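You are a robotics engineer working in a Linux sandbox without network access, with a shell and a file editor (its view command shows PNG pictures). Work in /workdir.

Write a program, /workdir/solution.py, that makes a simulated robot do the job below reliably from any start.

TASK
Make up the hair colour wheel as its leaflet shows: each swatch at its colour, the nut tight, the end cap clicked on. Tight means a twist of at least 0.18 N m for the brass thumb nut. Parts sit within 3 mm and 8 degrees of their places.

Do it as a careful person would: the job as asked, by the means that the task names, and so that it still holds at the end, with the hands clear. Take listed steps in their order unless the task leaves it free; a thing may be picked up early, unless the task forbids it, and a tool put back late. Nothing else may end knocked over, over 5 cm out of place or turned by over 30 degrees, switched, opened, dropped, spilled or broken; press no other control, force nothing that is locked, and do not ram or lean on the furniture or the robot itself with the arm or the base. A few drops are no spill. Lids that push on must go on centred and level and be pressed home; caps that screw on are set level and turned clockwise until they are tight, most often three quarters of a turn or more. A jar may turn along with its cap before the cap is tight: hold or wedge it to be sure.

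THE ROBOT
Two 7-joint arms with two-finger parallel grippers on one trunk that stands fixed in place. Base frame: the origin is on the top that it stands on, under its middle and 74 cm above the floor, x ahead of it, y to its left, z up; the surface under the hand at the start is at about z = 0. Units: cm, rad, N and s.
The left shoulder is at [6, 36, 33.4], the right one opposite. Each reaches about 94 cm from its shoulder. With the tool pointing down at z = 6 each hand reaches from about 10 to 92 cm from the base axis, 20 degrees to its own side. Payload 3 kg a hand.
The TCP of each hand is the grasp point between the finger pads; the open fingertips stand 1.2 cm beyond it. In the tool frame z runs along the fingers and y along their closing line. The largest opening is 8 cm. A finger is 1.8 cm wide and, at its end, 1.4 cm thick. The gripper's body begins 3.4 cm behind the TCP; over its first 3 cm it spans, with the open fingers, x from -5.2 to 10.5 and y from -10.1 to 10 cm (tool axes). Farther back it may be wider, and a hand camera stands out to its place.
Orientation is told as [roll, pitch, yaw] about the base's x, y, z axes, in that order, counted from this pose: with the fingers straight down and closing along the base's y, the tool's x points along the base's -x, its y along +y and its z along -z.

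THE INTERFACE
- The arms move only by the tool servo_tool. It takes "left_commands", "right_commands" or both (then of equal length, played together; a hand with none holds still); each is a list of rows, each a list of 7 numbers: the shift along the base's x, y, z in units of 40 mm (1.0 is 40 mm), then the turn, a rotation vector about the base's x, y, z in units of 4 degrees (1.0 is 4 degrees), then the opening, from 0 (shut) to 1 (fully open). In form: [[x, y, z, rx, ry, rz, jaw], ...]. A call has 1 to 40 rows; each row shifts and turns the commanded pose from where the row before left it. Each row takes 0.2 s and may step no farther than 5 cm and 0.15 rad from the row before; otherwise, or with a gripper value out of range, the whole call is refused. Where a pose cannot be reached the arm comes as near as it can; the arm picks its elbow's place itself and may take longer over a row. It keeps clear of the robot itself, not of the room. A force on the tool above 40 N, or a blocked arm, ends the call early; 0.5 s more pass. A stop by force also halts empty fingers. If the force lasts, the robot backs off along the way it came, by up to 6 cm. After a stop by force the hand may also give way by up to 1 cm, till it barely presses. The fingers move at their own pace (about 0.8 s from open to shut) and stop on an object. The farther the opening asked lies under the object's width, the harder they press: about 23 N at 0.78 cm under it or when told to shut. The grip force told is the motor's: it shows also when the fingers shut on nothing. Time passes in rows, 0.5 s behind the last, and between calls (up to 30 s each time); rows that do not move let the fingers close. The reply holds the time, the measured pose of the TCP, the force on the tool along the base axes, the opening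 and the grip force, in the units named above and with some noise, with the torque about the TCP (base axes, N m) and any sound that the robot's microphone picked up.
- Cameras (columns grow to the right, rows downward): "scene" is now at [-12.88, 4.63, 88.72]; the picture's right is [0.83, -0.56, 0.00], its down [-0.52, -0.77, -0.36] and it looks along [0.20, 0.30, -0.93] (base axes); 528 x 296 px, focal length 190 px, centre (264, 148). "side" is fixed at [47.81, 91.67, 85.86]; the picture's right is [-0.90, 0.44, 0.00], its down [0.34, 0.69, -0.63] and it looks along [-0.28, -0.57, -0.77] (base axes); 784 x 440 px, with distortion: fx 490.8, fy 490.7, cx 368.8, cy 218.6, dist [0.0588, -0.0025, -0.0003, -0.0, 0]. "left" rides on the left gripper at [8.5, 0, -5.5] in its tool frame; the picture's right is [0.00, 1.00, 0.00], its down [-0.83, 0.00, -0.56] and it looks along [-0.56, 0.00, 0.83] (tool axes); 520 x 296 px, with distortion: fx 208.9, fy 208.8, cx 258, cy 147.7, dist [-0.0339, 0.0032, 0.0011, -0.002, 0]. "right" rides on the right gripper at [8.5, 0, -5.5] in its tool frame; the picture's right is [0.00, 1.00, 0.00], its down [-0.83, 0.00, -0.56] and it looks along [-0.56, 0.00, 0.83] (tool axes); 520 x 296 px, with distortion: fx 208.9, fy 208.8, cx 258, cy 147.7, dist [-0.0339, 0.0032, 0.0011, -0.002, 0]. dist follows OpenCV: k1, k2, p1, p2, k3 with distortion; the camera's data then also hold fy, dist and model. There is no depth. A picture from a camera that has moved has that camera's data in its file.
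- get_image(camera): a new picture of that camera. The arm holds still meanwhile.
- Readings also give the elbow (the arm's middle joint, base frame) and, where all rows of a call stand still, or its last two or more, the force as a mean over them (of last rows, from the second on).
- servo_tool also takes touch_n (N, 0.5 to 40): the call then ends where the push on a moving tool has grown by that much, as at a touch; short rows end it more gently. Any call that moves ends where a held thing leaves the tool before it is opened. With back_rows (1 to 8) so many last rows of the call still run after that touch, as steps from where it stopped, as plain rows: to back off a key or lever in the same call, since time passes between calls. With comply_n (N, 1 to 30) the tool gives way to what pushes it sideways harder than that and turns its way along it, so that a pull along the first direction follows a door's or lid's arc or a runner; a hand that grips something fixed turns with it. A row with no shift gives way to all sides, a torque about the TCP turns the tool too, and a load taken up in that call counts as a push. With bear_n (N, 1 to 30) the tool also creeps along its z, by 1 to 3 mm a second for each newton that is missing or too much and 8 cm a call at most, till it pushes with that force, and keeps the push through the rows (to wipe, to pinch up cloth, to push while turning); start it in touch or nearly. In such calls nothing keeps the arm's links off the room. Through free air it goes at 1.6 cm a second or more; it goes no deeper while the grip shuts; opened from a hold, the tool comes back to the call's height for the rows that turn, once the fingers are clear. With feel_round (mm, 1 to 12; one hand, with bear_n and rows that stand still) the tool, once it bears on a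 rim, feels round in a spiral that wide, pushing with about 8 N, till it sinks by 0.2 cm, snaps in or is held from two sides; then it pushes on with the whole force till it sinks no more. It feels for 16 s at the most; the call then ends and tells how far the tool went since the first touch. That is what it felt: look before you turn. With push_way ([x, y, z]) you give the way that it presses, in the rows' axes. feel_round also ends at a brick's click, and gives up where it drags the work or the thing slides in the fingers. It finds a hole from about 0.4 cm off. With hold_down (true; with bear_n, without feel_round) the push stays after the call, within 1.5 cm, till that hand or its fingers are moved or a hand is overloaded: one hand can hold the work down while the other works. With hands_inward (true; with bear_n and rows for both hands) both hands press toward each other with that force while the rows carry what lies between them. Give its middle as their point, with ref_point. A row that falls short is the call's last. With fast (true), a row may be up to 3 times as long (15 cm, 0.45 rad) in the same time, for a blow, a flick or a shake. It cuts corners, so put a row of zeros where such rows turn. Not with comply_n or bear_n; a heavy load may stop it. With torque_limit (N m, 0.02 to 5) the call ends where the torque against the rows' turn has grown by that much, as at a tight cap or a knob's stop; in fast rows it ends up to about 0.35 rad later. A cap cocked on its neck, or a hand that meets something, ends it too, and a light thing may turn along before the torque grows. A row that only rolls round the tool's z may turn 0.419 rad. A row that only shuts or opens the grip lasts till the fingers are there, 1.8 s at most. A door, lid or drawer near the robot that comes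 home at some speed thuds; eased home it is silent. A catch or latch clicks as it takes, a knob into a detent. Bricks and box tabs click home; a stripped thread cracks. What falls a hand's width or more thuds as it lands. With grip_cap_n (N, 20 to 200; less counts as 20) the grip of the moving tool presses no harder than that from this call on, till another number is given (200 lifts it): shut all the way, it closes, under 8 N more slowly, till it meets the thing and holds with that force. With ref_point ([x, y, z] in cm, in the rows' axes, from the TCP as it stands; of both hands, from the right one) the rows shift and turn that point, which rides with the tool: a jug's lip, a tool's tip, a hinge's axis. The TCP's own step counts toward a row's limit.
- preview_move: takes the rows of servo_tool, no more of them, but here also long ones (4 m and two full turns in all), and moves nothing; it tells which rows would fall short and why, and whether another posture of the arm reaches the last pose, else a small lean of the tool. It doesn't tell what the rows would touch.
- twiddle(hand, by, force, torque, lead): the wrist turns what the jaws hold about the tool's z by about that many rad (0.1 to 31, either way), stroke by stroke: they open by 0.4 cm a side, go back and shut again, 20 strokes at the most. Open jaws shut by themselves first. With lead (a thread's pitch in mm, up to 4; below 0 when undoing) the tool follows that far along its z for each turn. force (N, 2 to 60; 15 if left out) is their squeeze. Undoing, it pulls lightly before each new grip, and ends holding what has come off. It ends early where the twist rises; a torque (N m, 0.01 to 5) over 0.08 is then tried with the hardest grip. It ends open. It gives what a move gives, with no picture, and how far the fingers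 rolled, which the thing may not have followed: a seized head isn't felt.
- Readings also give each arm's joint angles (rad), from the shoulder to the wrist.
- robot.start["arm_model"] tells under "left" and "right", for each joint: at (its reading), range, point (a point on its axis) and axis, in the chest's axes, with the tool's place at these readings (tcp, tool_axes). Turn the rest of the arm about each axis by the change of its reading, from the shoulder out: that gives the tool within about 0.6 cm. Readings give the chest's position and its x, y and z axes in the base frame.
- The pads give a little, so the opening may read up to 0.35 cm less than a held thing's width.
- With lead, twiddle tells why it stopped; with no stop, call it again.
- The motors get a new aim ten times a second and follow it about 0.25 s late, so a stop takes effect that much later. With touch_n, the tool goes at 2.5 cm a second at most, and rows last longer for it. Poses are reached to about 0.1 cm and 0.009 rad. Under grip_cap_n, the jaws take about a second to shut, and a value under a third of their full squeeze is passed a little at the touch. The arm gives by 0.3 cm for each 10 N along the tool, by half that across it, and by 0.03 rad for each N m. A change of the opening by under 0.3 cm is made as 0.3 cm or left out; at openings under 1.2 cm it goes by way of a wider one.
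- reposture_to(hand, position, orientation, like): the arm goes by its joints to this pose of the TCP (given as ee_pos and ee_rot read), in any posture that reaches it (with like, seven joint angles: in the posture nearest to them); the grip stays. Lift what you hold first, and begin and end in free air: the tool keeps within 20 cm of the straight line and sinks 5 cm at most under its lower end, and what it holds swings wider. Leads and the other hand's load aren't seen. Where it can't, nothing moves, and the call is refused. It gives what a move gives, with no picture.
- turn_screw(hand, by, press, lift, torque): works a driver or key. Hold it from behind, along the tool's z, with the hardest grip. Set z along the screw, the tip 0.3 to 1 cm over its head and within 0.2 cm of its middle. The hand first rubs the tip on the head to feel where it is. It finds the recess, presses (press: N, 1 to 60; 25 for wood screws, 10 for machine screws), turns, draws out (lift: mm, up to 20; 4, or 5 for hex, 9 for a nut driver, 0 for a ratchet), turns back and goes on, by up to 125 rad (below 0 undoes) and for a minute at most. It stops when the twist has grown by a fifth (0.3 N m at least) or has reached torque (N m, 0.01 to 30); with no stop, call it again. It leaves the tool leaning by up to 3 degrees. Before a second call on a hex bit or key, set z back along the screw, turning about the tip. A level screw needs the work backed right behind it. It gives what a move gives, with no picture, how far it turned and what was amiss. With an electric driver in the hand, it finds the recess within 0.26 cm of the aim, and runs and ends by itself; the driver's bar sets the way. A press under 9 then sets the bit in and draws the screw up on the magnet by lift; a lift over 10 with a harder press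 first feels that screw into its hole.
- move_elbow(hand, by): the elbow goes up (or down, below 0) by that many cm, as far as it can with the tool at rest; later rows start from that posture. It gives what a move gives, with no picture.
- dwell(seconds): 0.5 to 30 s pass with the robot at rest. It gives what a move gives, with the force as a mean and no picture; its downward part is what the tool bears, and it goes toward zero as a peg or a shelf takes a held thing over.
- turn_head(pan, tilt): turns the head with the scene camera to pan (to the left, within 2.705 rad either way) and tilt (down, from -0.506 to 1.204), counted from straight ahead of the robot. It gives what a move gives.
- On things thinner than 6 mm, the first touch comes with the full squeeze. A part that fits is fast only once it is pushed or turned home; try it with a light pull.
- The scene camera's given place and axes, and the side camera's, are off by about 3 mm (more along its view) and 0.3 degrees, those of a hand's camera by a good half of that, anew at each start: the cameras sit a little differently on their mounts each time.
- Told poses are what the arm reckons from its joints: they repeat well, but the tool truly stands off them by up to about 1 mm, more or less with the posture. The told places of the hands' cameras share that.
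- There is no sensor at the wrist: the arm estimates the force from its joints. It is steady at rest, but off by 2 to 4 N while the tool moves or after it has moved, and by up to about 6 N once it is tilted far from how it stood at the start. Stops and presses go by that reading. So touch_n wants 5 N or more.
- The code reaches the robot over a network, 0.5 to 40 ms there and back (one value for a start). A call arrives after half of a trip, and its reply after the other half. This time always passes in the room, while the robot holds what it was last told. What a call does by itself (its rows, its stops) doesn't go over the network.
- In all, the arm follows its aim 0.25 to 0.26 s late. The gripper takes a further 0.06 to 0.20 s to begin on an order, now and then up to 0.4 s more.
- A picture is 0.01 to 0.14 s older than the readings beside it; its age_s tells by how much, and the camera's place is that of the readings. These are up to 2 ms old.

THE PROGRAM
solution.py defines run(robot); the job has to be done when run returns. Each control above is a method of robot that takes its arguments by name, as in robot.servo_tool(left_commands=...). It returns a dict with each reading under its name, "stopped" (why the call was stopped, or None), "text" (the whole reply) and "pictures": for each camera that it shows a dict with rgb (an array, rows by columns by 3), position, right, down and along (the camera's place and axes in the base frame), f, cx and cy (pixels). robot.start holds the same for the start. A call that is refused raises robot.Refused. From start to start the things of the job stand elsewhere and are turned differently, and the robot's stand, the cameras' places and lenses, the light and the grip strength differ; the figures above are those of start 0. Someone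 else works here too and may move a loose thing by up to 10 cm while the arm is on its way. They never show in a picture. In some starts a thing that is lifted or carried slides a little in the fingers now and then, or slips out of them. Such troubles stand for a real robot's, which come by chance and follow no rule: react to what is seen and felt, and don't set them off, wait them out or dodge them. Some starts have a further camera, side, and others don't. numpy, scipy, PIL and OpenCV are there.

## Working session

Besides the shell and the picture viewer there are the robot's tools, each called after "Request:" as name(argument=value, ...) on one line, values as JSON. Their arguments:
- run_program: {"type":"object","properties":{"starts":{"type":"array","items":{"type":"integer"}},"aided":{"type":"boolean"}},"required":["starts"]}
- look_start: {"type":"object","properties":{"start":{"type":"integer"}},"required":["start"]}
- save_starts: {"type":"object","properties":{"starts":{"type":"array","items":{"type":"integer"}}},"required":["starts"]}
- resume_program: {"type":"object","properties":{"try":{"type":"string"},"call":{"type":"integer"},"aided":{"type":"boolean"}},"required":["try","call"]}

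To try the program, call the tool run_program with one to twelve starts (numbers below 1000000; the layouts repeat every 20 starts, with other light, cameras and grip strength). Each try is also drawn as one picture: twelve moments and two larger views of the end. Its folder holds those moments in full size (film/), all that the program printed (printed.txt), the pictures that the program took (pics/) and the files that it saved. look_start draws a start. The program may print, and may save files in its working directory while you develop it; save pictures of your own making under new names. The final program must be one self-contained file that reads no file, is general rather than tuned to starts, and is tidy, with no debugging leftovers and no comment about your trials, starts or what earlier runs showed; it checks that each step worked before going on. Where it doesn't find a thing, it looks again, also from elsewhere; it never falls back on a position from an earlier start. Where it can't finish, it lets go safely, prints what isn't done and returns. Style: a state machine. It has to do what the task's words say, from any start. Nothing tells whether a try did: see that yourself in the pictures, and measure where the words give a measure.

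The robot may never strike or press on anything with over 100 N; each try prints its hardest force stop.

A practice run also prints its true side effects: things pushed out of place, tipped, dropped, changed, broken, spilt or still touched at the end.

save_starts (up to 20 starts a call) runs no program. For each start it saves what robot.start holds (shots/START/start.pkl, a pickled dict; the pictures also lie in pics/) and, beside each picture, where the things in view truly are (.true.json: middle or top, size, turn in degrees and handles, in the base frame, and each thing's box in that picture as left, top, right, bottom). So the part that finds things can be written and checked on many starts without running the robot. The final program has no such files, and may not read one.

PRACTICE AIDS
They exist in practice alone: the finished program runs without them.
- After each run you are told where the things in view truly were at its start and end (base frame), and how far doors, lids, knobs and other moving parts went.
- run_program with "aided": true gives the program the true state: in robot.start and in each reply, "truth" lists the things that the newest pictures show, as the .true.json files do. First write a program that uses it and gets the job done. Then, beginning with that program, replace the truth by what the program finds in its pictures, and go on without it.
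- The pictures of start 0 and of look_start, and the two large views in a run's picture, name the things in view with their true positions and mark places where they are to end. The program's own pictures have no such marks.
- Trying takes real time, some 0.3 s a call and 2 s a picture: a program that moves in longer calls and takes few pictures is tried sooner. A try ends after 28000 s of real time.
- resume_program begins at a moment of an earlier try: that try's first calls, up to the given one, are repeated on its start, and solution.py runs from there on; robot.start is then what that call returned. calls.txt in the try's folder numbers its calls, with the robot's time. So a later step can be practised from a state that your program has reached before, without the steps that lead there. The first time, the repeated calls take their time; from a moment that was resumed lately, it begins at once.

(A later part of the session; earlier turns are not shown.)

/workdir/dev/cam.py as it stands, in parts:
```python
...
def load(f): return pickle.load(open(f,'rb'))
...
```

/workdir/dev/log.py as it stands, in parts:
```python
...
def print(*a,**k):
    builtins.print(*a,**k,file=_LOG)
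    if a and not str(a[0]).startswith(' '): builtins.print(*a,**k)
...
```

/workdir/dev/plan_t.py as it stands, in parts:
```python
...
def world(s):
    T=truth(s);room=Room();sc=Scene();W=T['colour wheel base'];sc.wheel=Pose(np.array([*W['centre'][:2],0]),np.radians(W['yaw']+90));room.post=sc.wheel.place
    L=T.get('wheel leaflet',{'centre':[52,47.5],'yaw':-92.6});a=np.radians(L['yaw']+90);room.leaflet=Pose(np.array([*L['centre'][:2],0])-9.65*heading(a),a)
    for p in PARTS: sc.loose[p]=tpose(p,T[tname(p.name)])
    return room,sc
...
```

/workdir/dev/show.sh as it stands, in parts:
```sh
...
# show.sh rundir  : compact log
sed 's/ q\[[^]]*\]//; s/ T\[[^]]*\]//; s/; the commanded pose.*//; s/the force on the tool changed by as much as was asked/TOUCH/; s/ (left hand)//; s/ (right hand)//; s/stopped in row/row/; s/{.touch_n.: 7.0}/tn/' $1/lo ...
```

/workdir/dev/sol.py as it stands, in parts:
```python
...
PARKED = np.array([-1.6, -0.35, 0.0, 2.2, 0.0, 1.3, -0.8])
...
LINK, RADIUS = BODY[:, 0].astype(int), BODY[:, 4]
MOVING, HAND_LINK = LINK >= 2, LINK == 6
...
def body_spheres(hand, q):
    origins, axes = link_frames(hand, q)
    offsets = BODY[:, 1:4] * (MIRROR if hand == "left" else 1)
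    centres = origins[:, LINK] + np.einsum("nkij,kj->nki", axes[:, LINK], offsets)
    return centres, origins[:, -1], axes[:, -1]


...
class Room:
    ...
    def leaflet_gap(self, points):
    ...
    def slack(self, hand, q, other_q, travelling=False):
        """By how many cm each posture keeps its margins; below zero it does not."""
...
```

View /workdir/runs/030_start2/film.png

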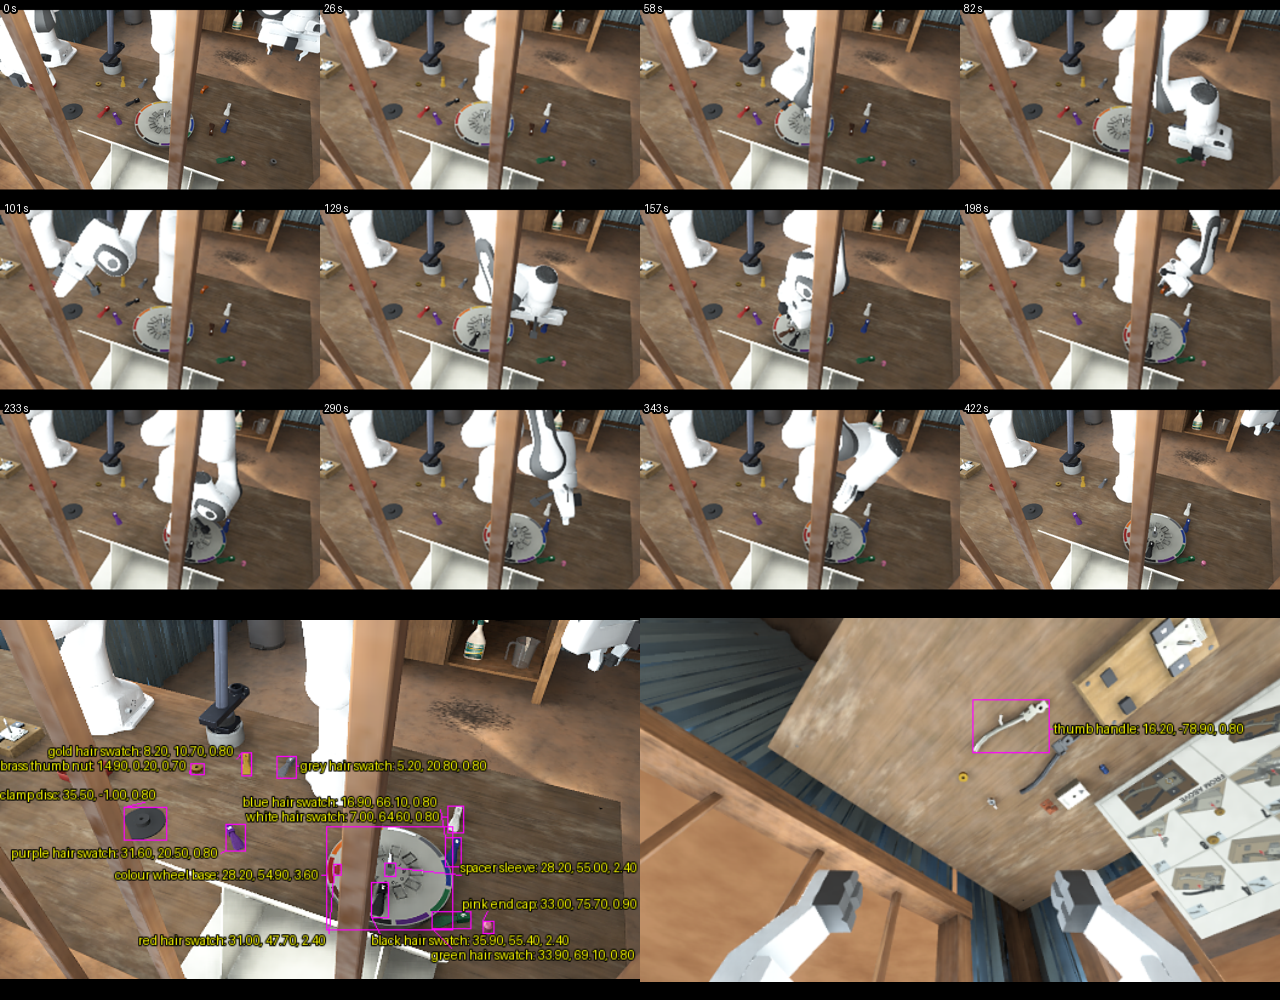

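```bash
cd /workdir && for s in 4 6 18; do echo == $s; grep -n "!!\|^[a-z]\|40 N\|REFUSED\|left the tool\|blocked" runs/030_start$s/log.txt | sed 's/ T\[[^]]*\]//; s/; the commanded pose.*//' | cut -c1-250; done; grep -h "in-hand" runs/02[6-9]*/log.txt
```

```text
== 4
34:  #32 reposture_to REFUSED it found no way there; nothing moved {'position': [32.01, 32.83, 9.7], 'orientation': [0.0, 0.0, 1.05], 'like': [-0.84, 0.3, 1.15, 2.67, 2.44, -0.44, -1.15]}
36:  #34 reposture_to REFUSED it found no way there; nothing moved {'position': [32.01, 32.83, 9.7], 'orientation': [0.0, 0.0, 1.05], 'like': [-0.84, 0.3, 1.15, 2.67, 2.44, -0.44, -1.15]}
48:!! seat sleeve [0.1 0.  3.2] 0 0
49:sleeve: it does not sit in its place
81:black: no clear way for the right arm
100:  #86 reposture_to REFUSED it found no way there; nothing moved {'position': [13.8, 0.56, 102.26], 'orientation': [-0.18, -1.09, 1.51], 'like': [1.48, -0.05, -0.05, 0.48, -0.11, 1.61, -0.04]}
112:!! insert black 0.0 0.37 0.35 True
118:!! seat black [0.37 0.02 0.  ] 0.0 5
119:black: it does not sit in its place
138:!! in-hand black [-0.05  0.05 -0.02] 5
169:  #142 t215.6 servo l  p[37.14,29.28,6.08] r[0.005,0.525,-0.592] F[0.2,-0.1,0.4] g2.04 q[0.1,0.2,0.2,2.6,-0.3,0.8,-0.1] stopped in row 2 (left hand): the held thing left the tool
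185:  #154 reposture_to REFUSED it found no way there; nothing moved {'position': [34.05, 27.17, 9.88], 'orientation': [0.0, 0.0, -1.22], 'like': [0.91, 0.28, -0.73, 2.53, -2.7, -0.44, 1.72]}
226:  #188 t281.6 repos l  p[48.23,24.12,11.43] r[-0.006,0.604,-0.368] F[-1.0,-2.3,2.6] g1.44 q[0.2,0.4,0.1,2.1,-0.1,1.2,-0.0] dq 0.45 stopped (left hand): the force on the tool passed its limit at 40 N (the readings are from after the stop)
227:orange: the left arm was stopped on its way: stopped (left hand): the force on the tool passed its limit at 40 N (the readings are from after the stop)
241:orange: it has moved
245:!! moved hover orange orange hair swatch [40.5, 2.8, 0.8] [41.0, 2.6, 0.8] -2.0 1
257:!! moved wheel orange wheel leaflet [58.7, 33.7, 13.3] [61.3, 34.1, 13.3] 3.0 0
362:  #301 reposture_to REFUSED it found no way there; nothing moved {'position': [30.0, 38.29, 9.87], 'orientation': [0.0, -0.17, 1.92], 'like': [-0.02, 0.18, 0.2, 2.66, 2.69, -0.43, -0.62]}
363:  #302 reposture_to REFUSED it found no way there; nothing moved {'position': [32.01, 57.43, 11.53], 'orientation': [0.07, -0.3, 0.79], 'like': [-0.47, 0.06, 0.15, 2.79, 1.83, -0.21, -1.38]}
390:  #325 reposture_to REFUSED it found no way there; nothing moved {'position': [27.41, 74.92, 22.98], 'orientation': [0.64, 0.17, -1.04], 'like': [-0.7, -0.07, -0.73, 2.67, -1.54, -0.35, -0.9]}
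391:  #326 reposture_to REFUSED it found no way there; nothing moved {'position': [38.18, 68.86, 16.46], 'orientation': [0.28, 0.34, -1.56], 'like': [-0.58, 0.02, -0.36, 2.73, -0.78, -0.06, -1.76]}
394:  #329 reposture_to REFUSED it found no way there; nothing moved {'position': [27.41, 74.92, 22.98], 'orientation': [0.64, 0.17, -1.04], 'like': [-0.7, -0.07, -0.73, 2.67, -1.54, -0.35, -0.9]}
430:  #361 t536.4 servo l  p[36.99,36.77,6.06] r[0.004,0.52,0.663] F[0.9,-1.1,0.8] g2.04 q[0.1,0.2,-0.2,2.7,0.4,0.8,0.2] stopped in row 2 (left hand): the held thing left the tool
447:  #374 reposture_to REFUSED it found no way there; nothing moved {'position': [31.98, 32.79, 9.83], 'orientation': [0.0, 0.0, -2.79], 'like': [1.08, 0.29, -1.14, 2.67, -2.47, -0.43, -0.32]}
448:  #375 reposture_to REFUSED it found no way there; nothing moved {'position': [40.92, 26.49, 13.71], 'orientation': [0.36, 0.07, -2.13], 'like': [0.95, 0.02, -0.99, 2.71, -2.01, -0.18, -0.13]}
498:  #417 reposture_to REFUSED it found no way there; nothing moved {'position': [36.48, 77.77, 27.12], 'orientation': [-0.24, -0.71, 1.48], 'like': [-1.34, -0.01, 0.69, 2.48, 1.5, -0.3, -0.87]}
501:  #420 reposture_to REFUSED it found no way there; nothing moved {'position': [32.0, 32.9, 10.25], 'orientation': [0.0, -0.0, 2.44], 'like': [-0.83, 0.27, 1.12, 2.66, 2.54, -0.43, 0.13]}
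517:!! real 359 sim 783.0
== 6
45:sleeve: it has moved
57:  #51 reposture_to REFUSED it found no way there; nothing moved {'position': [42.1, 42.96, 23.13], 'orientation': [-0.71, -0.22, 1.09], 'like': [0.44, -0.54, -0.51, 2.89, 1.84, -0.04, -0.93]}
93:!! in-hand black [-0.01 -0.   -0.5 ] 3
98:!! insert black 0.0 0.5 0.26 False
164:  #143 t213.6 servo r {'touch_n': 5} p[25.12,12.61,3.48] r[-0.004,0.002,1.897] F[0.0,-0.1,-0.2] g1.4 q[1.2,0.5,0.0,2.3,-0.0,0.4,-0.7] stopped in row 6 (right hand): the force on the tool passed its limit at 40 N (the readings are from after the s
244:  #211 reposture_to REFUSED it found no way there; nothing moved {'position': [33.66, -1.7, 12.01], 'orientation': [0.36, -0.15, -0.21], 'like': [0.37, 0.2, 0.74, 2.65, 1.27, -0.18, -0.05]}
247:  #214 reposture_to REFUSED it found no way there; nothing moved {'position': [18.48, 14.64, 9.73], 'orientation': [0.0, 0.0, 0.65], 'like': [1.3, 0.33, 0.02, 2.32, -0.02, 0.49, 0.7]}
383:  #333 reposture_to REFUSED it found no way there; nothing moved {'position': [24.94, 23.88, 9.77], 'orientation': [0.0, 0.0, 1.27], 'like': [-0.35, 0.15, 1.05, 2.75, 2.75, -0.34, -0.8]}
384:  #334 reposture_to REFUSED it found no way there; nothing moved {'position': [40.44, 43.97, 19.37], 'orientation': [0.13, -0.52, 0.41], 'like': [-0.55, -0.16, 0.78, 2.78, 1.98, -0.33, -1.36]}
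483:nut: it has moved
525:  #455 reposture_to REFUSED it found no way there; nothing moved {'position': [30.85, 22.66, 11.55], 'orientation': [0.19, -0.07, -0.66], 'like': [-0.24, 0.2, 1.11, 2.71, 2.21, -0.49, -2.08]}
527:  #457 reposture_to REFUSED it found no way there; nothing moved {'position': [30.85, 22.66, 11.55], 'orientation': [0.19, -0.07, -0.66], 'like': [-0.24, 0.2, 1.11, 2.71, 2.21, -0.49, -2.08]}
545:!! real 371 sim 847.7
== 18
176:  #153 reposture_to REFUSED it found no way there; nothing moved {'position': [35.05, -8.2, 12.9], 'orientation': [-0.16, -0.16, 2.37], 'like': [0.66, -0.02, 0.14, 2.78, 0.62, 0.27, -2.15]}
186:!! insert gold 0.0 0.39 0.37 True
192:!! seat gold [ 0.24 -0.02  0.  ] 0.0 5
193:gold: it does not sit in its place
211:!! in-hand gold [ 0.07 -0.03  0.02] 5
219:!! seat gold [ 0.24 -0.02  0.  ] 0.0 5
220:gold: it does not sit in its place
231:  #193 t262.2 servo r  p[25.84,-7.49,3.52] r[0.0,-0.002,0.663] F[-2.1,1.9,-1.0] g2.15 q[0.5,0.3,0.3,2.8,-0.8,0.1,0.9] stopped in row 1 (right hand): the force on the tool passed its limit at 40 N (the readings are from after the stop)
232:gold: it is not in the fingers, which stand 2.15 cm apart
252:!! in-hand gold [ 0.05  0.06 -0.06] 5
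260:!! seat gold [ 0.24 -0.02  0.  ] 0.0 5
261:gold: it does not sit in its place
279:!! in-hand gold [ 0.06 -0.01 -0.08] 5
287:!! seat gold [ 0.38 -0.    0.  ] 0.0 5
288:gold: it does not sit in its place
306:!! in-hand gold [ 0.01 -0.02  0.03] 5
314:!! seat gold [ 0.24 -0.02  0.  ] 0.0 5
315:gold: it does not sit in its place
325:  #260 t337.2 servo r {'touch_n': 7.0} p[25.81,-7.55,3.49] r[-0.002,-0.002,0.661] F[-1.7,1.7,-0.3] g2.15 q[0.4,0.3,0.4,2.8,-0.9,0.1,1.0] stopped in row 7 (right hand): the force on the tool passed its limit at 40 N (the readings are from after th
333:!! in-hand gold [ 0.03  0.03 -0.02] 5
341:!! seat gold [ 0.24 -0.02  0.  ] 0.0 5
342:gold: it does not sit in its place
360:!! in-hand gold [0.06 0.06 0.  ] 5
368:!! seat gold [ 0.46 -0.06  0.  ] 0.0 5
369:gold: it does not sit in its place
387:!! in-hand gold [ 0.05  0.05 -0.02] 6
601:  #488 reposture_to REFUSED it found no way there; nothing moved {'position': [39.51, -20.51, 12.67], 'orientation': [-0.01, 0.31, 3.14], 'like': [0.64, -0.06, -0.39, 2.86, -1.19, 0.09, -1.72]}
638:cap: it has moved
665:!! real 397 sim 869.8
!! in-hand grey [-0.12 -0.1  -0.49] 5
!! in-hand blue [-0.03 -0.08 -0.54] 4
```

```bash
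cd /workdir && c() { sed 's/ T\[[^]]*\]//; s/; the commanded pose.*//; s/the force on the tool changed by as much as was asked/TOUCH/; s/ (left hand)//; s/ (right hand)//; s/stopped in row/row/; s/{.touch_n.: 7.0}/tn/' | cut -c1-210; }; sed -n '38,48p;76,108p;214,228p' runs/030_start4/log.txt | c; echo; sed -n '158,170p' runs/030_start6/log.txt | c; echo;  sed -n '226,232p' runs/030_start18/log.txt | c
```

```text
  #36 t57.2 repos l  p[31.99,32.83,9.68] r[0.002,0.002,1.045] F[-0.3,0.2,1.9] g2.0 q[-0.9,0.3,1.2,2.7,2.4,-0.4,-1.1] dq 0.02 
  #37 pic left wheel sleeve
     TRUE wheel sleeve [32.0, 32.9, 8.8] 130.0 3 [7.9, 9.7]
  #39 t58.3 servo l tn p[32.01,32.82,9.29] r[0.0,0.002,1.047] F[-0.1,-0.7,2.1] g2.0 q[-0.8,0.3,1.1,2.7,2.4,-0.4,-1.1] 
  #40 t62.0 servo l tn p[32.01,32.8,6.55] r[0.0,0.002,1.047] F[-0.2,-2.4,2.1] g2.0 q[-0.6,0.4,0.9,2.7,2.2,-0.4,-0.9] row 16: TOUCH
  #41 t62.9 servo l  p[32.01,32.79,6.54] r[0.0,0.002,1.047] F[-0.1,-2.1,1.3] g2.89 q[-0.6,0.4,0.9,2.7,2.2,-0.4,-0.9] 
  #42 t63.9 servo l  p[31.98,32.88,9.71] r[0.002,-0.002,1.047] F[0.5,-1.5,0.6] g2.89 q[-0.9,0.3,1.2,2.7,2.4,-0.4,-1.1] 
  #43 pic left check sleeve
     TRUE check sleeve [32.1, 32.8, 5.6] 130.0 0 [4.8, 6.5]
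     SEAT sleeve [0.1 0.  3.2] 0 0
!! seat sleeve [0.1 0.  3.2] 0 0
  #67 t105.2 servo r  p[31.99,32.75,9.69] r[-0.005,0.002,0.007] F[1.4,-0.2,-0.7] g3.03 q[0.7,1.0,0.7,1.3,-0.7,1.1,1.5] 
  #68 pic right check sleeve
     TRUE check sleeve [32.1, 32.8, 2.4] -91.0 0 [1.6, 3.2]
     SEAT sleeve [0.1 0.  0. ] 0 0
  #69 t108.0 servo r  p[31.99,32.77,9.68] r[-0.005,0.002,0.007] F[1.3,-0.2,-0.5] g2.74 q[0.7,1.0,0.7,1.3,-0.7,1.1,1.5] 
black: no clear way for the right arm
  #70 t111.9 servo r  p[31.99,32.77,9.68] r[-0.005,0.002,0.007] F[1.2,-0.1,-0.6] g2.74 q[0.7,1.0,0.7,1.3,-0.7,1.1,1.5] 
  #71 t115.8 repos r  p[39.19,31.26,83.58] r[1.109,-1.11,-0.557] F[-1.5,-3.7,-2.0] g2.74 q[0.9,0.6,0.8,0.5,-1.4,1.0,1.2] dq 0.03 
  #72 t118.0 repos r  p[7.18,-11.33,104.09] r[-0.004,-1.164,1.096] F[0.0,-2.0,-0.9] g2.74 q[0.9,-0.1,1.1,0.2,-0.8,1.9,0.2] dq 0.13 
  #73 t119.5 repos r  p[-24.71,-35.59,97.7] r[-0.635,-0.977,2.661] F[2.4,-2.5,1.8] g2.74 q[1.3,-0.4,1.3,0.3,-0.4,2.0,0.1] dq 0.07 
  #74 t123.1 repos r  p[-39.35,-0.12,48.19] r[0.105,0.051,2.161] F[0.5,0.1,1.7] g2.74 q[1.4,0.1,1.1,1.6,-0.0,1.5,0.4] dq 0.04 
  #75 t125.3 repos r  p[-30.85,9.82,39.61] r[-0.1,-0.056,2.484] F[-0.1,-0.3,1.7] g2.74 q[0.5,-0.3,1.6,1.9,0.3,1.2,-0.4] dq 0.01 
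  #76 t127.5 repos r  p[0.56,15.46,7.63] r[0.0,0.345,2.602] F[0.9,1.1,-0.1] g2.74 q[-0.4,-0.8,2.2,2.1,0.5,0.9,-1.2] dq 0.02 
  #77 pic right hover black
     TRUE hover black [1.0, 15.2, 0.8] 59.0 1 [0.0, 1.6]
     PLAN Grasp(hand='right', turn=np.float64(0.0), lean=np.float64(0.3490658503988659), skew=0.0, deep=False, drags=False)
  #79 t130.0 servo r tn p[1.8,14.76,3.8] r[0.0,0.354,2.6] F[0.9,1.3,0.8] g2.74 q[-0.5,-0.9,2.2,2.1,0.6,0.8,-1.2] 
  #80 t132.1 servo r tn p[2.24,14.48,1.98] r[0.0,0.347,2.602] F[0.6,1.9,1.4] g2.74 q[-0.5,-0.9,2.3,2.1,0.6,0.7,-1.2] 
  #81 t133.2 servo r  p[2.24,14.48,1.98] r[0.0,0.347,2.602] F[0.7,2.0,1.6] g1.41 q[-0.5,-0.9,2.3,2.1,0.6,0.7,-1.2] 
  #82 pic right held
     TRUE held [1.0, 15.2, 0.8] 58.0 0 [0.0, 1.6]
  #83 t134.6 servo r  p[0.62,15.46,7.7] r[0.0,0.346,2.602] F[1.2,2.4,1.2] g1.41 q[-0.4,-0.8,2.1,2.1,0.6,0.9,-1.2] 
  #84 t138.8 repos r  p[-31.61,9.85,75.85] r[-1.07,-0.115,2.8] F[-0.4,-1.7,-1.1] g1.41 q[0.9,-0.3,1.4,1.4,-0.6,1.2,-0.4] dq 0.03 
  #85 t141.1 repos r  p[-24.28,-25.23,102.63] r[-0.993,-0.719,-2.897] F[1.2,-3.2,3.3] g1.41 q[1.9,-0.2,0.8,0.6,-0.3,1.7,-0.5] dq 0.07 
  #86 reposture_to REFUSED it found no way there; nothing moved {'position': [13.8, 0.56, 102.26], 'orientation': [-0.18, -1.09, 1.51], 'like': [1.48, -0.05, -0.05, 0.48, -0.11, 1.61, -0.04]}
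  #87 t142.7 repos r  p[-8.45,-5.93,103.15] r[-0.674,-0.981,2.543] F[-1.5,-4.5,0.8] g1.41 q[1.7,-0.1,0.4,0.5,-0.2,1.6,-0.2] dq 0.01 
  #88 t144.1 repos r  p[13.86,0.57,102.26] r[-0.183,-1.095,1.51] F[-1.0,-2.2,-0.6] g1.41 q[1.4,-0.0,-0.0,0.5,-0.1,1.6,-0.0] dq 0.03 
  #89 t146.1 repos r  p[46.8,-20.69,100.98] r[0.581,-1.025,-0.396] F[0.9,-1.6,-1.0] g1.41 q[0.8,0.1,-0.6,0.4,0.0,1.5,0.4] dq 0.28 
  #90 t147.9 repos r  p[57.84,19.74,59.49] r[0.225,-0.414,0.05] F[0.7,0.1,-0.1] g1.41 q[1.0,0.7,-0.2,0.6,0.1,1.5,0.7] dq 0.03 
  #91 t149.6 repos r  p[38.29,33.04,9.94] r[-0.003,0.349,0.03] F[1.6,-1.5,1.6] g1.41 q[0.9,1.2,0.3,0.8,0.0,1.4,1.0] dq 0.01 
  #92 pic right wheel black
     TRUE wheel black [39.7, 33.1, 8.8] -89.0 1 [7.9, 9.6]
  #94 t152.4 servo r tn p[38.52,33.04,4.62] r[-0.002,0.349,0.039] F[1.2,0.0,2.5] g1.41 q[0.9,1.3,0.3,0.7,-0.0,1.4,1.0] 
  #178 t270.1 repos l  p[26.12,53.64,8.94] r[-0.04,0.459,0.847] F[0.7,-2.1,0.7] g3.81 q[-0.6,-0.0,-0.1,2.8,0.1,0.8,0.0] dq 0.01 
  #179 t271.5 repos l  p[16.02,46.75,4.77] r[-0.007,0.889,1.356] F[2.2,1.1,1.3] g3.81 q[-1.0,0.2,-0.0,2.9,0.3,0.9,0.0] dq 0.01 
  #180 pic left hover orange
     TRUE hover orange [15.2, 46.3, 0.8] 8.0 1 [0.0, 1.6]
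     PLAN Grasp(hand='left', turn=0, lean=np.float64(0.8901179185171081), skew=np.float64(-0.3490658503988659), deep=True, drags=False)
  #182 t272.9 servo l tn p[15.91,45.84,3.26] r[0.012,0.894,1.367] F[-0.3,0.3,3.5] g3.81 q[-1.0,0.3,-0.0,2.9,0.3,0.9,-0.0] 
  #183 t275.1 servo l tn p[15.7,44.73,1.79] r[-0.003,0.892,1.361] F[1.2,1.0,3.5] g3.81 q[-1.0,0.3,-0.0,2.9,0.4,0.8,-0.1] 
  #184 t276.2 servo l  p[15.68,44.72,1.8] r[-0.005,0.885,1.36] F[1.0,0.7,3.9] g1.44 q[-1.0,0.3,-0.0,2.9,0.4,0.8,-0.1] 
  #185 pic left held
     TRUE held [16.1, 46.1, 0.8] -13.0 1 [0.0, 1.6]
  #186 t277.2 servo l  p[16.03,46.76,4.75] r[-0.002,0.892,1.363] F[1.6,0.2,0.9] g1.44 q[-1.0,0.2,-0.1,2.9,0.3,0.9,0.0] 
  #187 t279.6 repos l  p[43.72,49.04,18.21] r[-0.004,0.21,0.04] F[-0.2,-0.7,2.0] g1.44 q[-0.6,-0.1,0.2,2.6,-0.0,0.9,-0.2] dq 0.09 
  #188 t281.6 repos l  p[48.23,24.12,11.43] r[-0.006,0.604,-0.368] F[-1.0,-2.3,2.6] g1.44 q[0.2,0.4,0.1,2.1,-0.1,1.2,-0.0] dq 0.45 stopped: the force on the tool passed its limit at 40 N (the readings are from 
orange: the left arm was stopped on its way: stopped: the force on the tool passed its limit at 40 N (the readings are from after the stop)
  #189 t285.4 repos l  p[34.03,4.23,4.89] r[-0.005,0.888,-0.703] F[-1.3,0.1,3.2] g1.44 q[0.7,0.7,0.2,1.9,0.0,1.4,0.1] dq 0.02 

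  #137 t204.2 repos r  p[20.61,9.03,12.75] r[-0.061,-0.028,3.065] F[-0.3,-1.4,-0.4] g1.4 q[1.0,0.2,0.3,2.5,0.0,0.4,-1.8] dq 0.04 
  #138 t206.4 repos r  p[25.11,12.57,9.81] r[0.002,-0.001,1.904] F[-0.1,-1.7,-0.3] g1.4 q[1.1,0.3,0.0,2.3,-0.0,0.5,-0.7] dq 0.07 
  #139 pic right wheel red
     TRUE wheel red [25.7, 10.8, 8.8] -161.0 1 [8.0, 9.7]
  #141 t209.2 servo r tn p[25.21,12.41,4.4] r[0.002,-0.001,1.904] F[-1.2,-0.6,0.2] g1.4 q[1.2,0.5,0.0,2.3,-0.0,0.4,-0.7] 
  #142 t212.0 servo r tn p[25.27,12.44,3.74] r[-0.004,0.0,1.897] F[-1.7,-1.2,5.6] g1.4 q[1.2,0.5,0.0,2.3,-0.0,0.4,-0.7] 
  #143 t213.6 servo r {'touch_n': 5} p[25.12,12.61,3.48] r[-0.004,0.002,1.897] F[0.0,-0.1,-0.2] g1.4 q[1.2,0.5,0.0,2.3,-0.0,0.4,-0.7] row 6: the force on the tool passed its limit at 40 N (the readings are from
  #144 t214.3 servo r tn p[25.12,12.61,3.48] r[-0.002,0.0,1.897] F[-0.6,-1.3,2.5] g1.4 q[1.2,0.5,0.0,2.3,-0.0,0.4,-0.7] 
  #145 t215.2 servo r  p[25.12,12.62,3.48] r[0.0,0.0,1.908] F[-0.4,-1.2,3.2] g2.03 q[1.2,0.5,0.0,2.3,-0.0,0.4,-0.7] 
  #146 t216.6 servo r  p[25.14,12.56,9.72] r[0.0,0.0,1.899] F[-1.3,-1.5,-0.9] g1.99 q[1.2,0.3,0.0,2.3,-0.0,0.5,-0.7] 
  #147 pic right check red
     TRUE check red [25.8, 10.8, 2.4] -161.0 1 [1.6, 3.2]
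     SEAT red [0.1  0.05 0.  ] 0.0 1

  #189 pic right hover gold
     TRUE hover gold [24.4, -8.6, 2.7] 128.0 5 [1.6, 3.8]
     PLAN Grasp(hand='right', turn=np.float64(3.141592653589793), lean=np.float64(0.0), skew=0.0, deep=False, drags=False)
  #191 t259.6 servo r tn p[25.78,-7.56,4.94] r[0.002,-0.003,0.663] F[-2.1,2.5,-0.8] g2.15 q[0.4,0.2,0.4,2.8,-0.7,0.1,0.8] 
  #192 t261.6 servo r tn p[25.84,-7.48,3.48] r[0.002,-0.002,0.663] F[-2.2,1.4,0.2] g2.15 q[0.5,0.3,0.3,2.8,-0.8,0.1,0.9] 
  #193 t262.2 servo r  p[25.84,-7.49,3.52] r[0.0,-0.002,0.663] F[-2.1,1.9,-1.0] g2.15 q[0.5,0.3,0.3,2.8,-0.8,0.1,0.9] row 1: the force on the tool passed its limit at 40 N (the readings are from after the stop)
gold: it is not in the fingers, which stand 2.15 cm apart
```

```bash
cd /workdir && ls runs/030_start6 | grep -v pkl; grep -rhi "hardest" runs/0[23]*/*.txt | head; tail -3 runs/030_start6/printed.txt; head -5 runs/030_start6/calls.txt; cat dev/plan_t.py; grep -h "stops so far" -r runs/030_start6 | tail -1
```

```text
calls.txt
film
film.png
log.txt
pics
printed.txt
solution.py
stops so far: 1, the hardest at 40 N
nut: it has moved
Done: the wheel is made up.
!! real 371 sim 847.7
1 1.8 s servo_tool
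2 3.3 s servo_tool
3 5.2 s reposture_to
4 7.2 s reposture_to
5 10.0 s reposture_to
from sol import *
from layouts import truth
import sys,time
def tname(n): return {'sleeve':'spacer sleeve','disc':'clamp disc','nut':'brass thumb nut','cap':'pink end cap'}.get(n,n+' hair swatch')
def tpose(part,t):
    a=np.radians(t['yaw']+90);p=np.array([*t['centre'][:2],t['foot_top_z'][0]])
    return Pose(p-2.2*heading(a),a) if part.is_swatch else Pose(p)
def world(s):
    T=truth(s);room=Room();sc=Scene();W=T['colour wheel base'];sc.wheel=Pose(np.array([*W['centre'][:2],0]),np.radians(W['yaw']+90));room.post=sc.wheel.place
    L=T.get('wheel leaflet',{'centre':[52,47.5],'yaw':-92.6});a=np.radians(L['yaw']+90);room.leaflet=Pose(np.array([*L['centre'][:2],0])-9.65*heading(a),a)
    for p in PARTS: sc.loose[p]=tpose(p,T[tname(p.name)])
    return room,sc
if __name__=='__main__':
  for s in map(int,sys.argv[1:]):
    room,sc=world(s);P=Planner(room,sc);h='left';out=[];t0=time.time()
    for p in PARTS:
        for k in range(5):
            try: pl=P.plan(p,h)
            except Setback as e: out.append(f'!!{p.name} {sc.loose[p].place[:2].round()} {e}');break
            g=pl.grasp;h=g.hand;pose=sc.loose[p];fr=P.hand_room(p,pose,g)
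            s1=room.stances(h,g.table_path(p,pose),PARKED)[1].max()
            if pl.stage is not None:
                out.append(('DRAG' if g.drags else '')+f'F:{p.name}/{h[0]} L{np.degrees(g.lean):.0f} k{np.degrees(g.skew):.0f} s{s1:.1f} f{fr:.1f}');sc.loose[p]=pl.stage
            else:
                hm=p.home(sc.wheel);s2=room.stances(h,g.wheel_path(p,hm if p.is_swatch else Pose(hm.place,pl.spin)),PARKED)[1].max()
                if min(s1,s2)<0.8 or fr<.5: out.append(f'{p.name}/{h[0]} L{np.degrees(g.lean):.0f} s{s1:.1f},{s2:.1f} f{fr:.1f}')
                break
        del sc.loose[p];sc.fitted.append(p)
    print(s,f'{time.time()-t0:.0f}s',' | '.join(out),flush=True)
                ex=[l for l in r['text'].split('\n') if not l.startswith(('left_','right_','t:','chest','head','left joints','right joints','stops so far'))]grep: runs/030_start6/p0379.pkl: binary file matches
grep: runs/030_start6/p0374.pkl: binary file matches
grep: runs/030_start6/p0390.pkl: binary file matches
grep: runs/030_start6/p0160.pkl: binary file matches
grep: runs/030_start6/p0427.pkl: binary file matches
grep: runs/030_start6/p0225.pkl: binary file matches
grep: runs/030_start6/p0147.pkl: binary file matches
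grep: runs/030_start6/p0192.pkl: binary file matches
grep: runs/030_start6/p0468.pkl: binary file matches
grep: runs/030_start6/p0274.pkl: binary file matches
grep: runs/030_start6/p0173.pkl: binary file matches
grep: runs/030_start6/p0310.pkl: binary file matches
grep: runs/030_start6/p0439.pkl: binary file matches
grep: runs/030_start6/p0446.pkl: binary file matches
grep: runs/030_start6/p0242.pkl: binary file matches
grep: runs/030_start6/p0358.pkl: binary file matches
grep: runs/030_start6/p0301.pkl: binary file matches
grep: runs/030_start6/p0338.pkl: binary file matches
grep: runs/030_start6/p0370.pkl: binary file matches
grep: runs/030_start6/p0431.pkl: binary file matches
grep: runs/030_start6/p0287.pkl: binary file matches
grep: runs/030_start6/p0188.pkl: binary file matches
grep: runs/030_start6/p0262.pkl: binary file matches
grep: runs/030_start6/p0233.pkl: binary file matches
grep: runs/030_start6/p0419.pkl: binary file matches
grep: runs/030_start6/p0384.pkl: binary file matches
grep: runs/030_start6/p0257.pkl: binary file matches
grep: runs/030_start6/p0282.pkl: binary file matches
grep: runs/030_start6/p0306.pkl: binary file matches
grep: runs/030_start6/p0204.pkl: binary file matches
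grep: runs/030_start6/p0461.pkl: binary file matches
grep: runs/030_start6/p0325.pkl: binary file matches
grep: runs/030_start6/p0451.pkl: binary file matches
grep: runs/030_start6/p0154.pkl: binary file matches
grep: runs/030_start6/p0353.pkl: binary file matches
grep: runs/030_start6/p0422.pkl: binary file matches
grep: runs/030_start6/p0250.pkl: binary file matches
grep: runs/030_start6/p0404.pkl: binary file matches
grep: runs/030_start6/p0318.pkl: binary file matches
grep: runs/030_start6/p0399.pkl: binary file matches
grep: runs/030_start6/p0346.pkl: binary file matches
grep: runs/030_start6/p0266.pkl: binary file matches
grep: runs/030_start6/p0209.pkl: binary file matches
grep: runs/030_start6/p0217.pkl: binary file matches
grep: runs/030_start6/p0183.pkl: binary file matches
grep: runs/030_start6/p0168.pkl: binary file matches
grep: runs/030_start6/p0200.pkl: binary file matches
grep: runs/030_start6/p0330.pkl: binary file matches
grep: runs/030_start6/p0238.pkl: binary file matches
grep: runs/030_start6/p0362.pkl: binary file matches
```

```bash
cd /workdir/dev && cat > t.py <<'E'
from sol import *
from plan_t import world
import glob,pickle
room,sc=world(4)
q=np.array([[0.2,0.4,0.1,2.1,-0.1,1.2,-0.0]])
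c,tcp,ax=body_spheres('left',q);print(tcp,(room.leaflet_gap(c[:,MOVING])-RADIUS[MOVING]).min())
for q in ([0.7,0.7,0.2,1.9,0.0,1.4,0.1],[-1.0,0.2,-0.1,2.9,0.3,0.9,0.0]): print(room.slack('left',np.array(q),PARKED,True))
for s in (2,4,6,18):
    f=sorted(glob.glob(f'../runs/030_start{s}/p*.pkl'))[-1];print(s,[l for l in pickle.load(open(f,'rb'))[1]['text'].split('\n') if 'hardest' in l])
E
timeout 100 python t.py
```

```text
[[50.35774809 23.44266437 11.33299511]] -1.137546422048866
[-3.25178814]
[-2.848816]
2 []
4 ['stops so far: 1, the hardest at 40 N']
6 ['stops so far: 1, the hardest at 40 N']
18 ['stops so far: 2, the hardest at 40 N']
```

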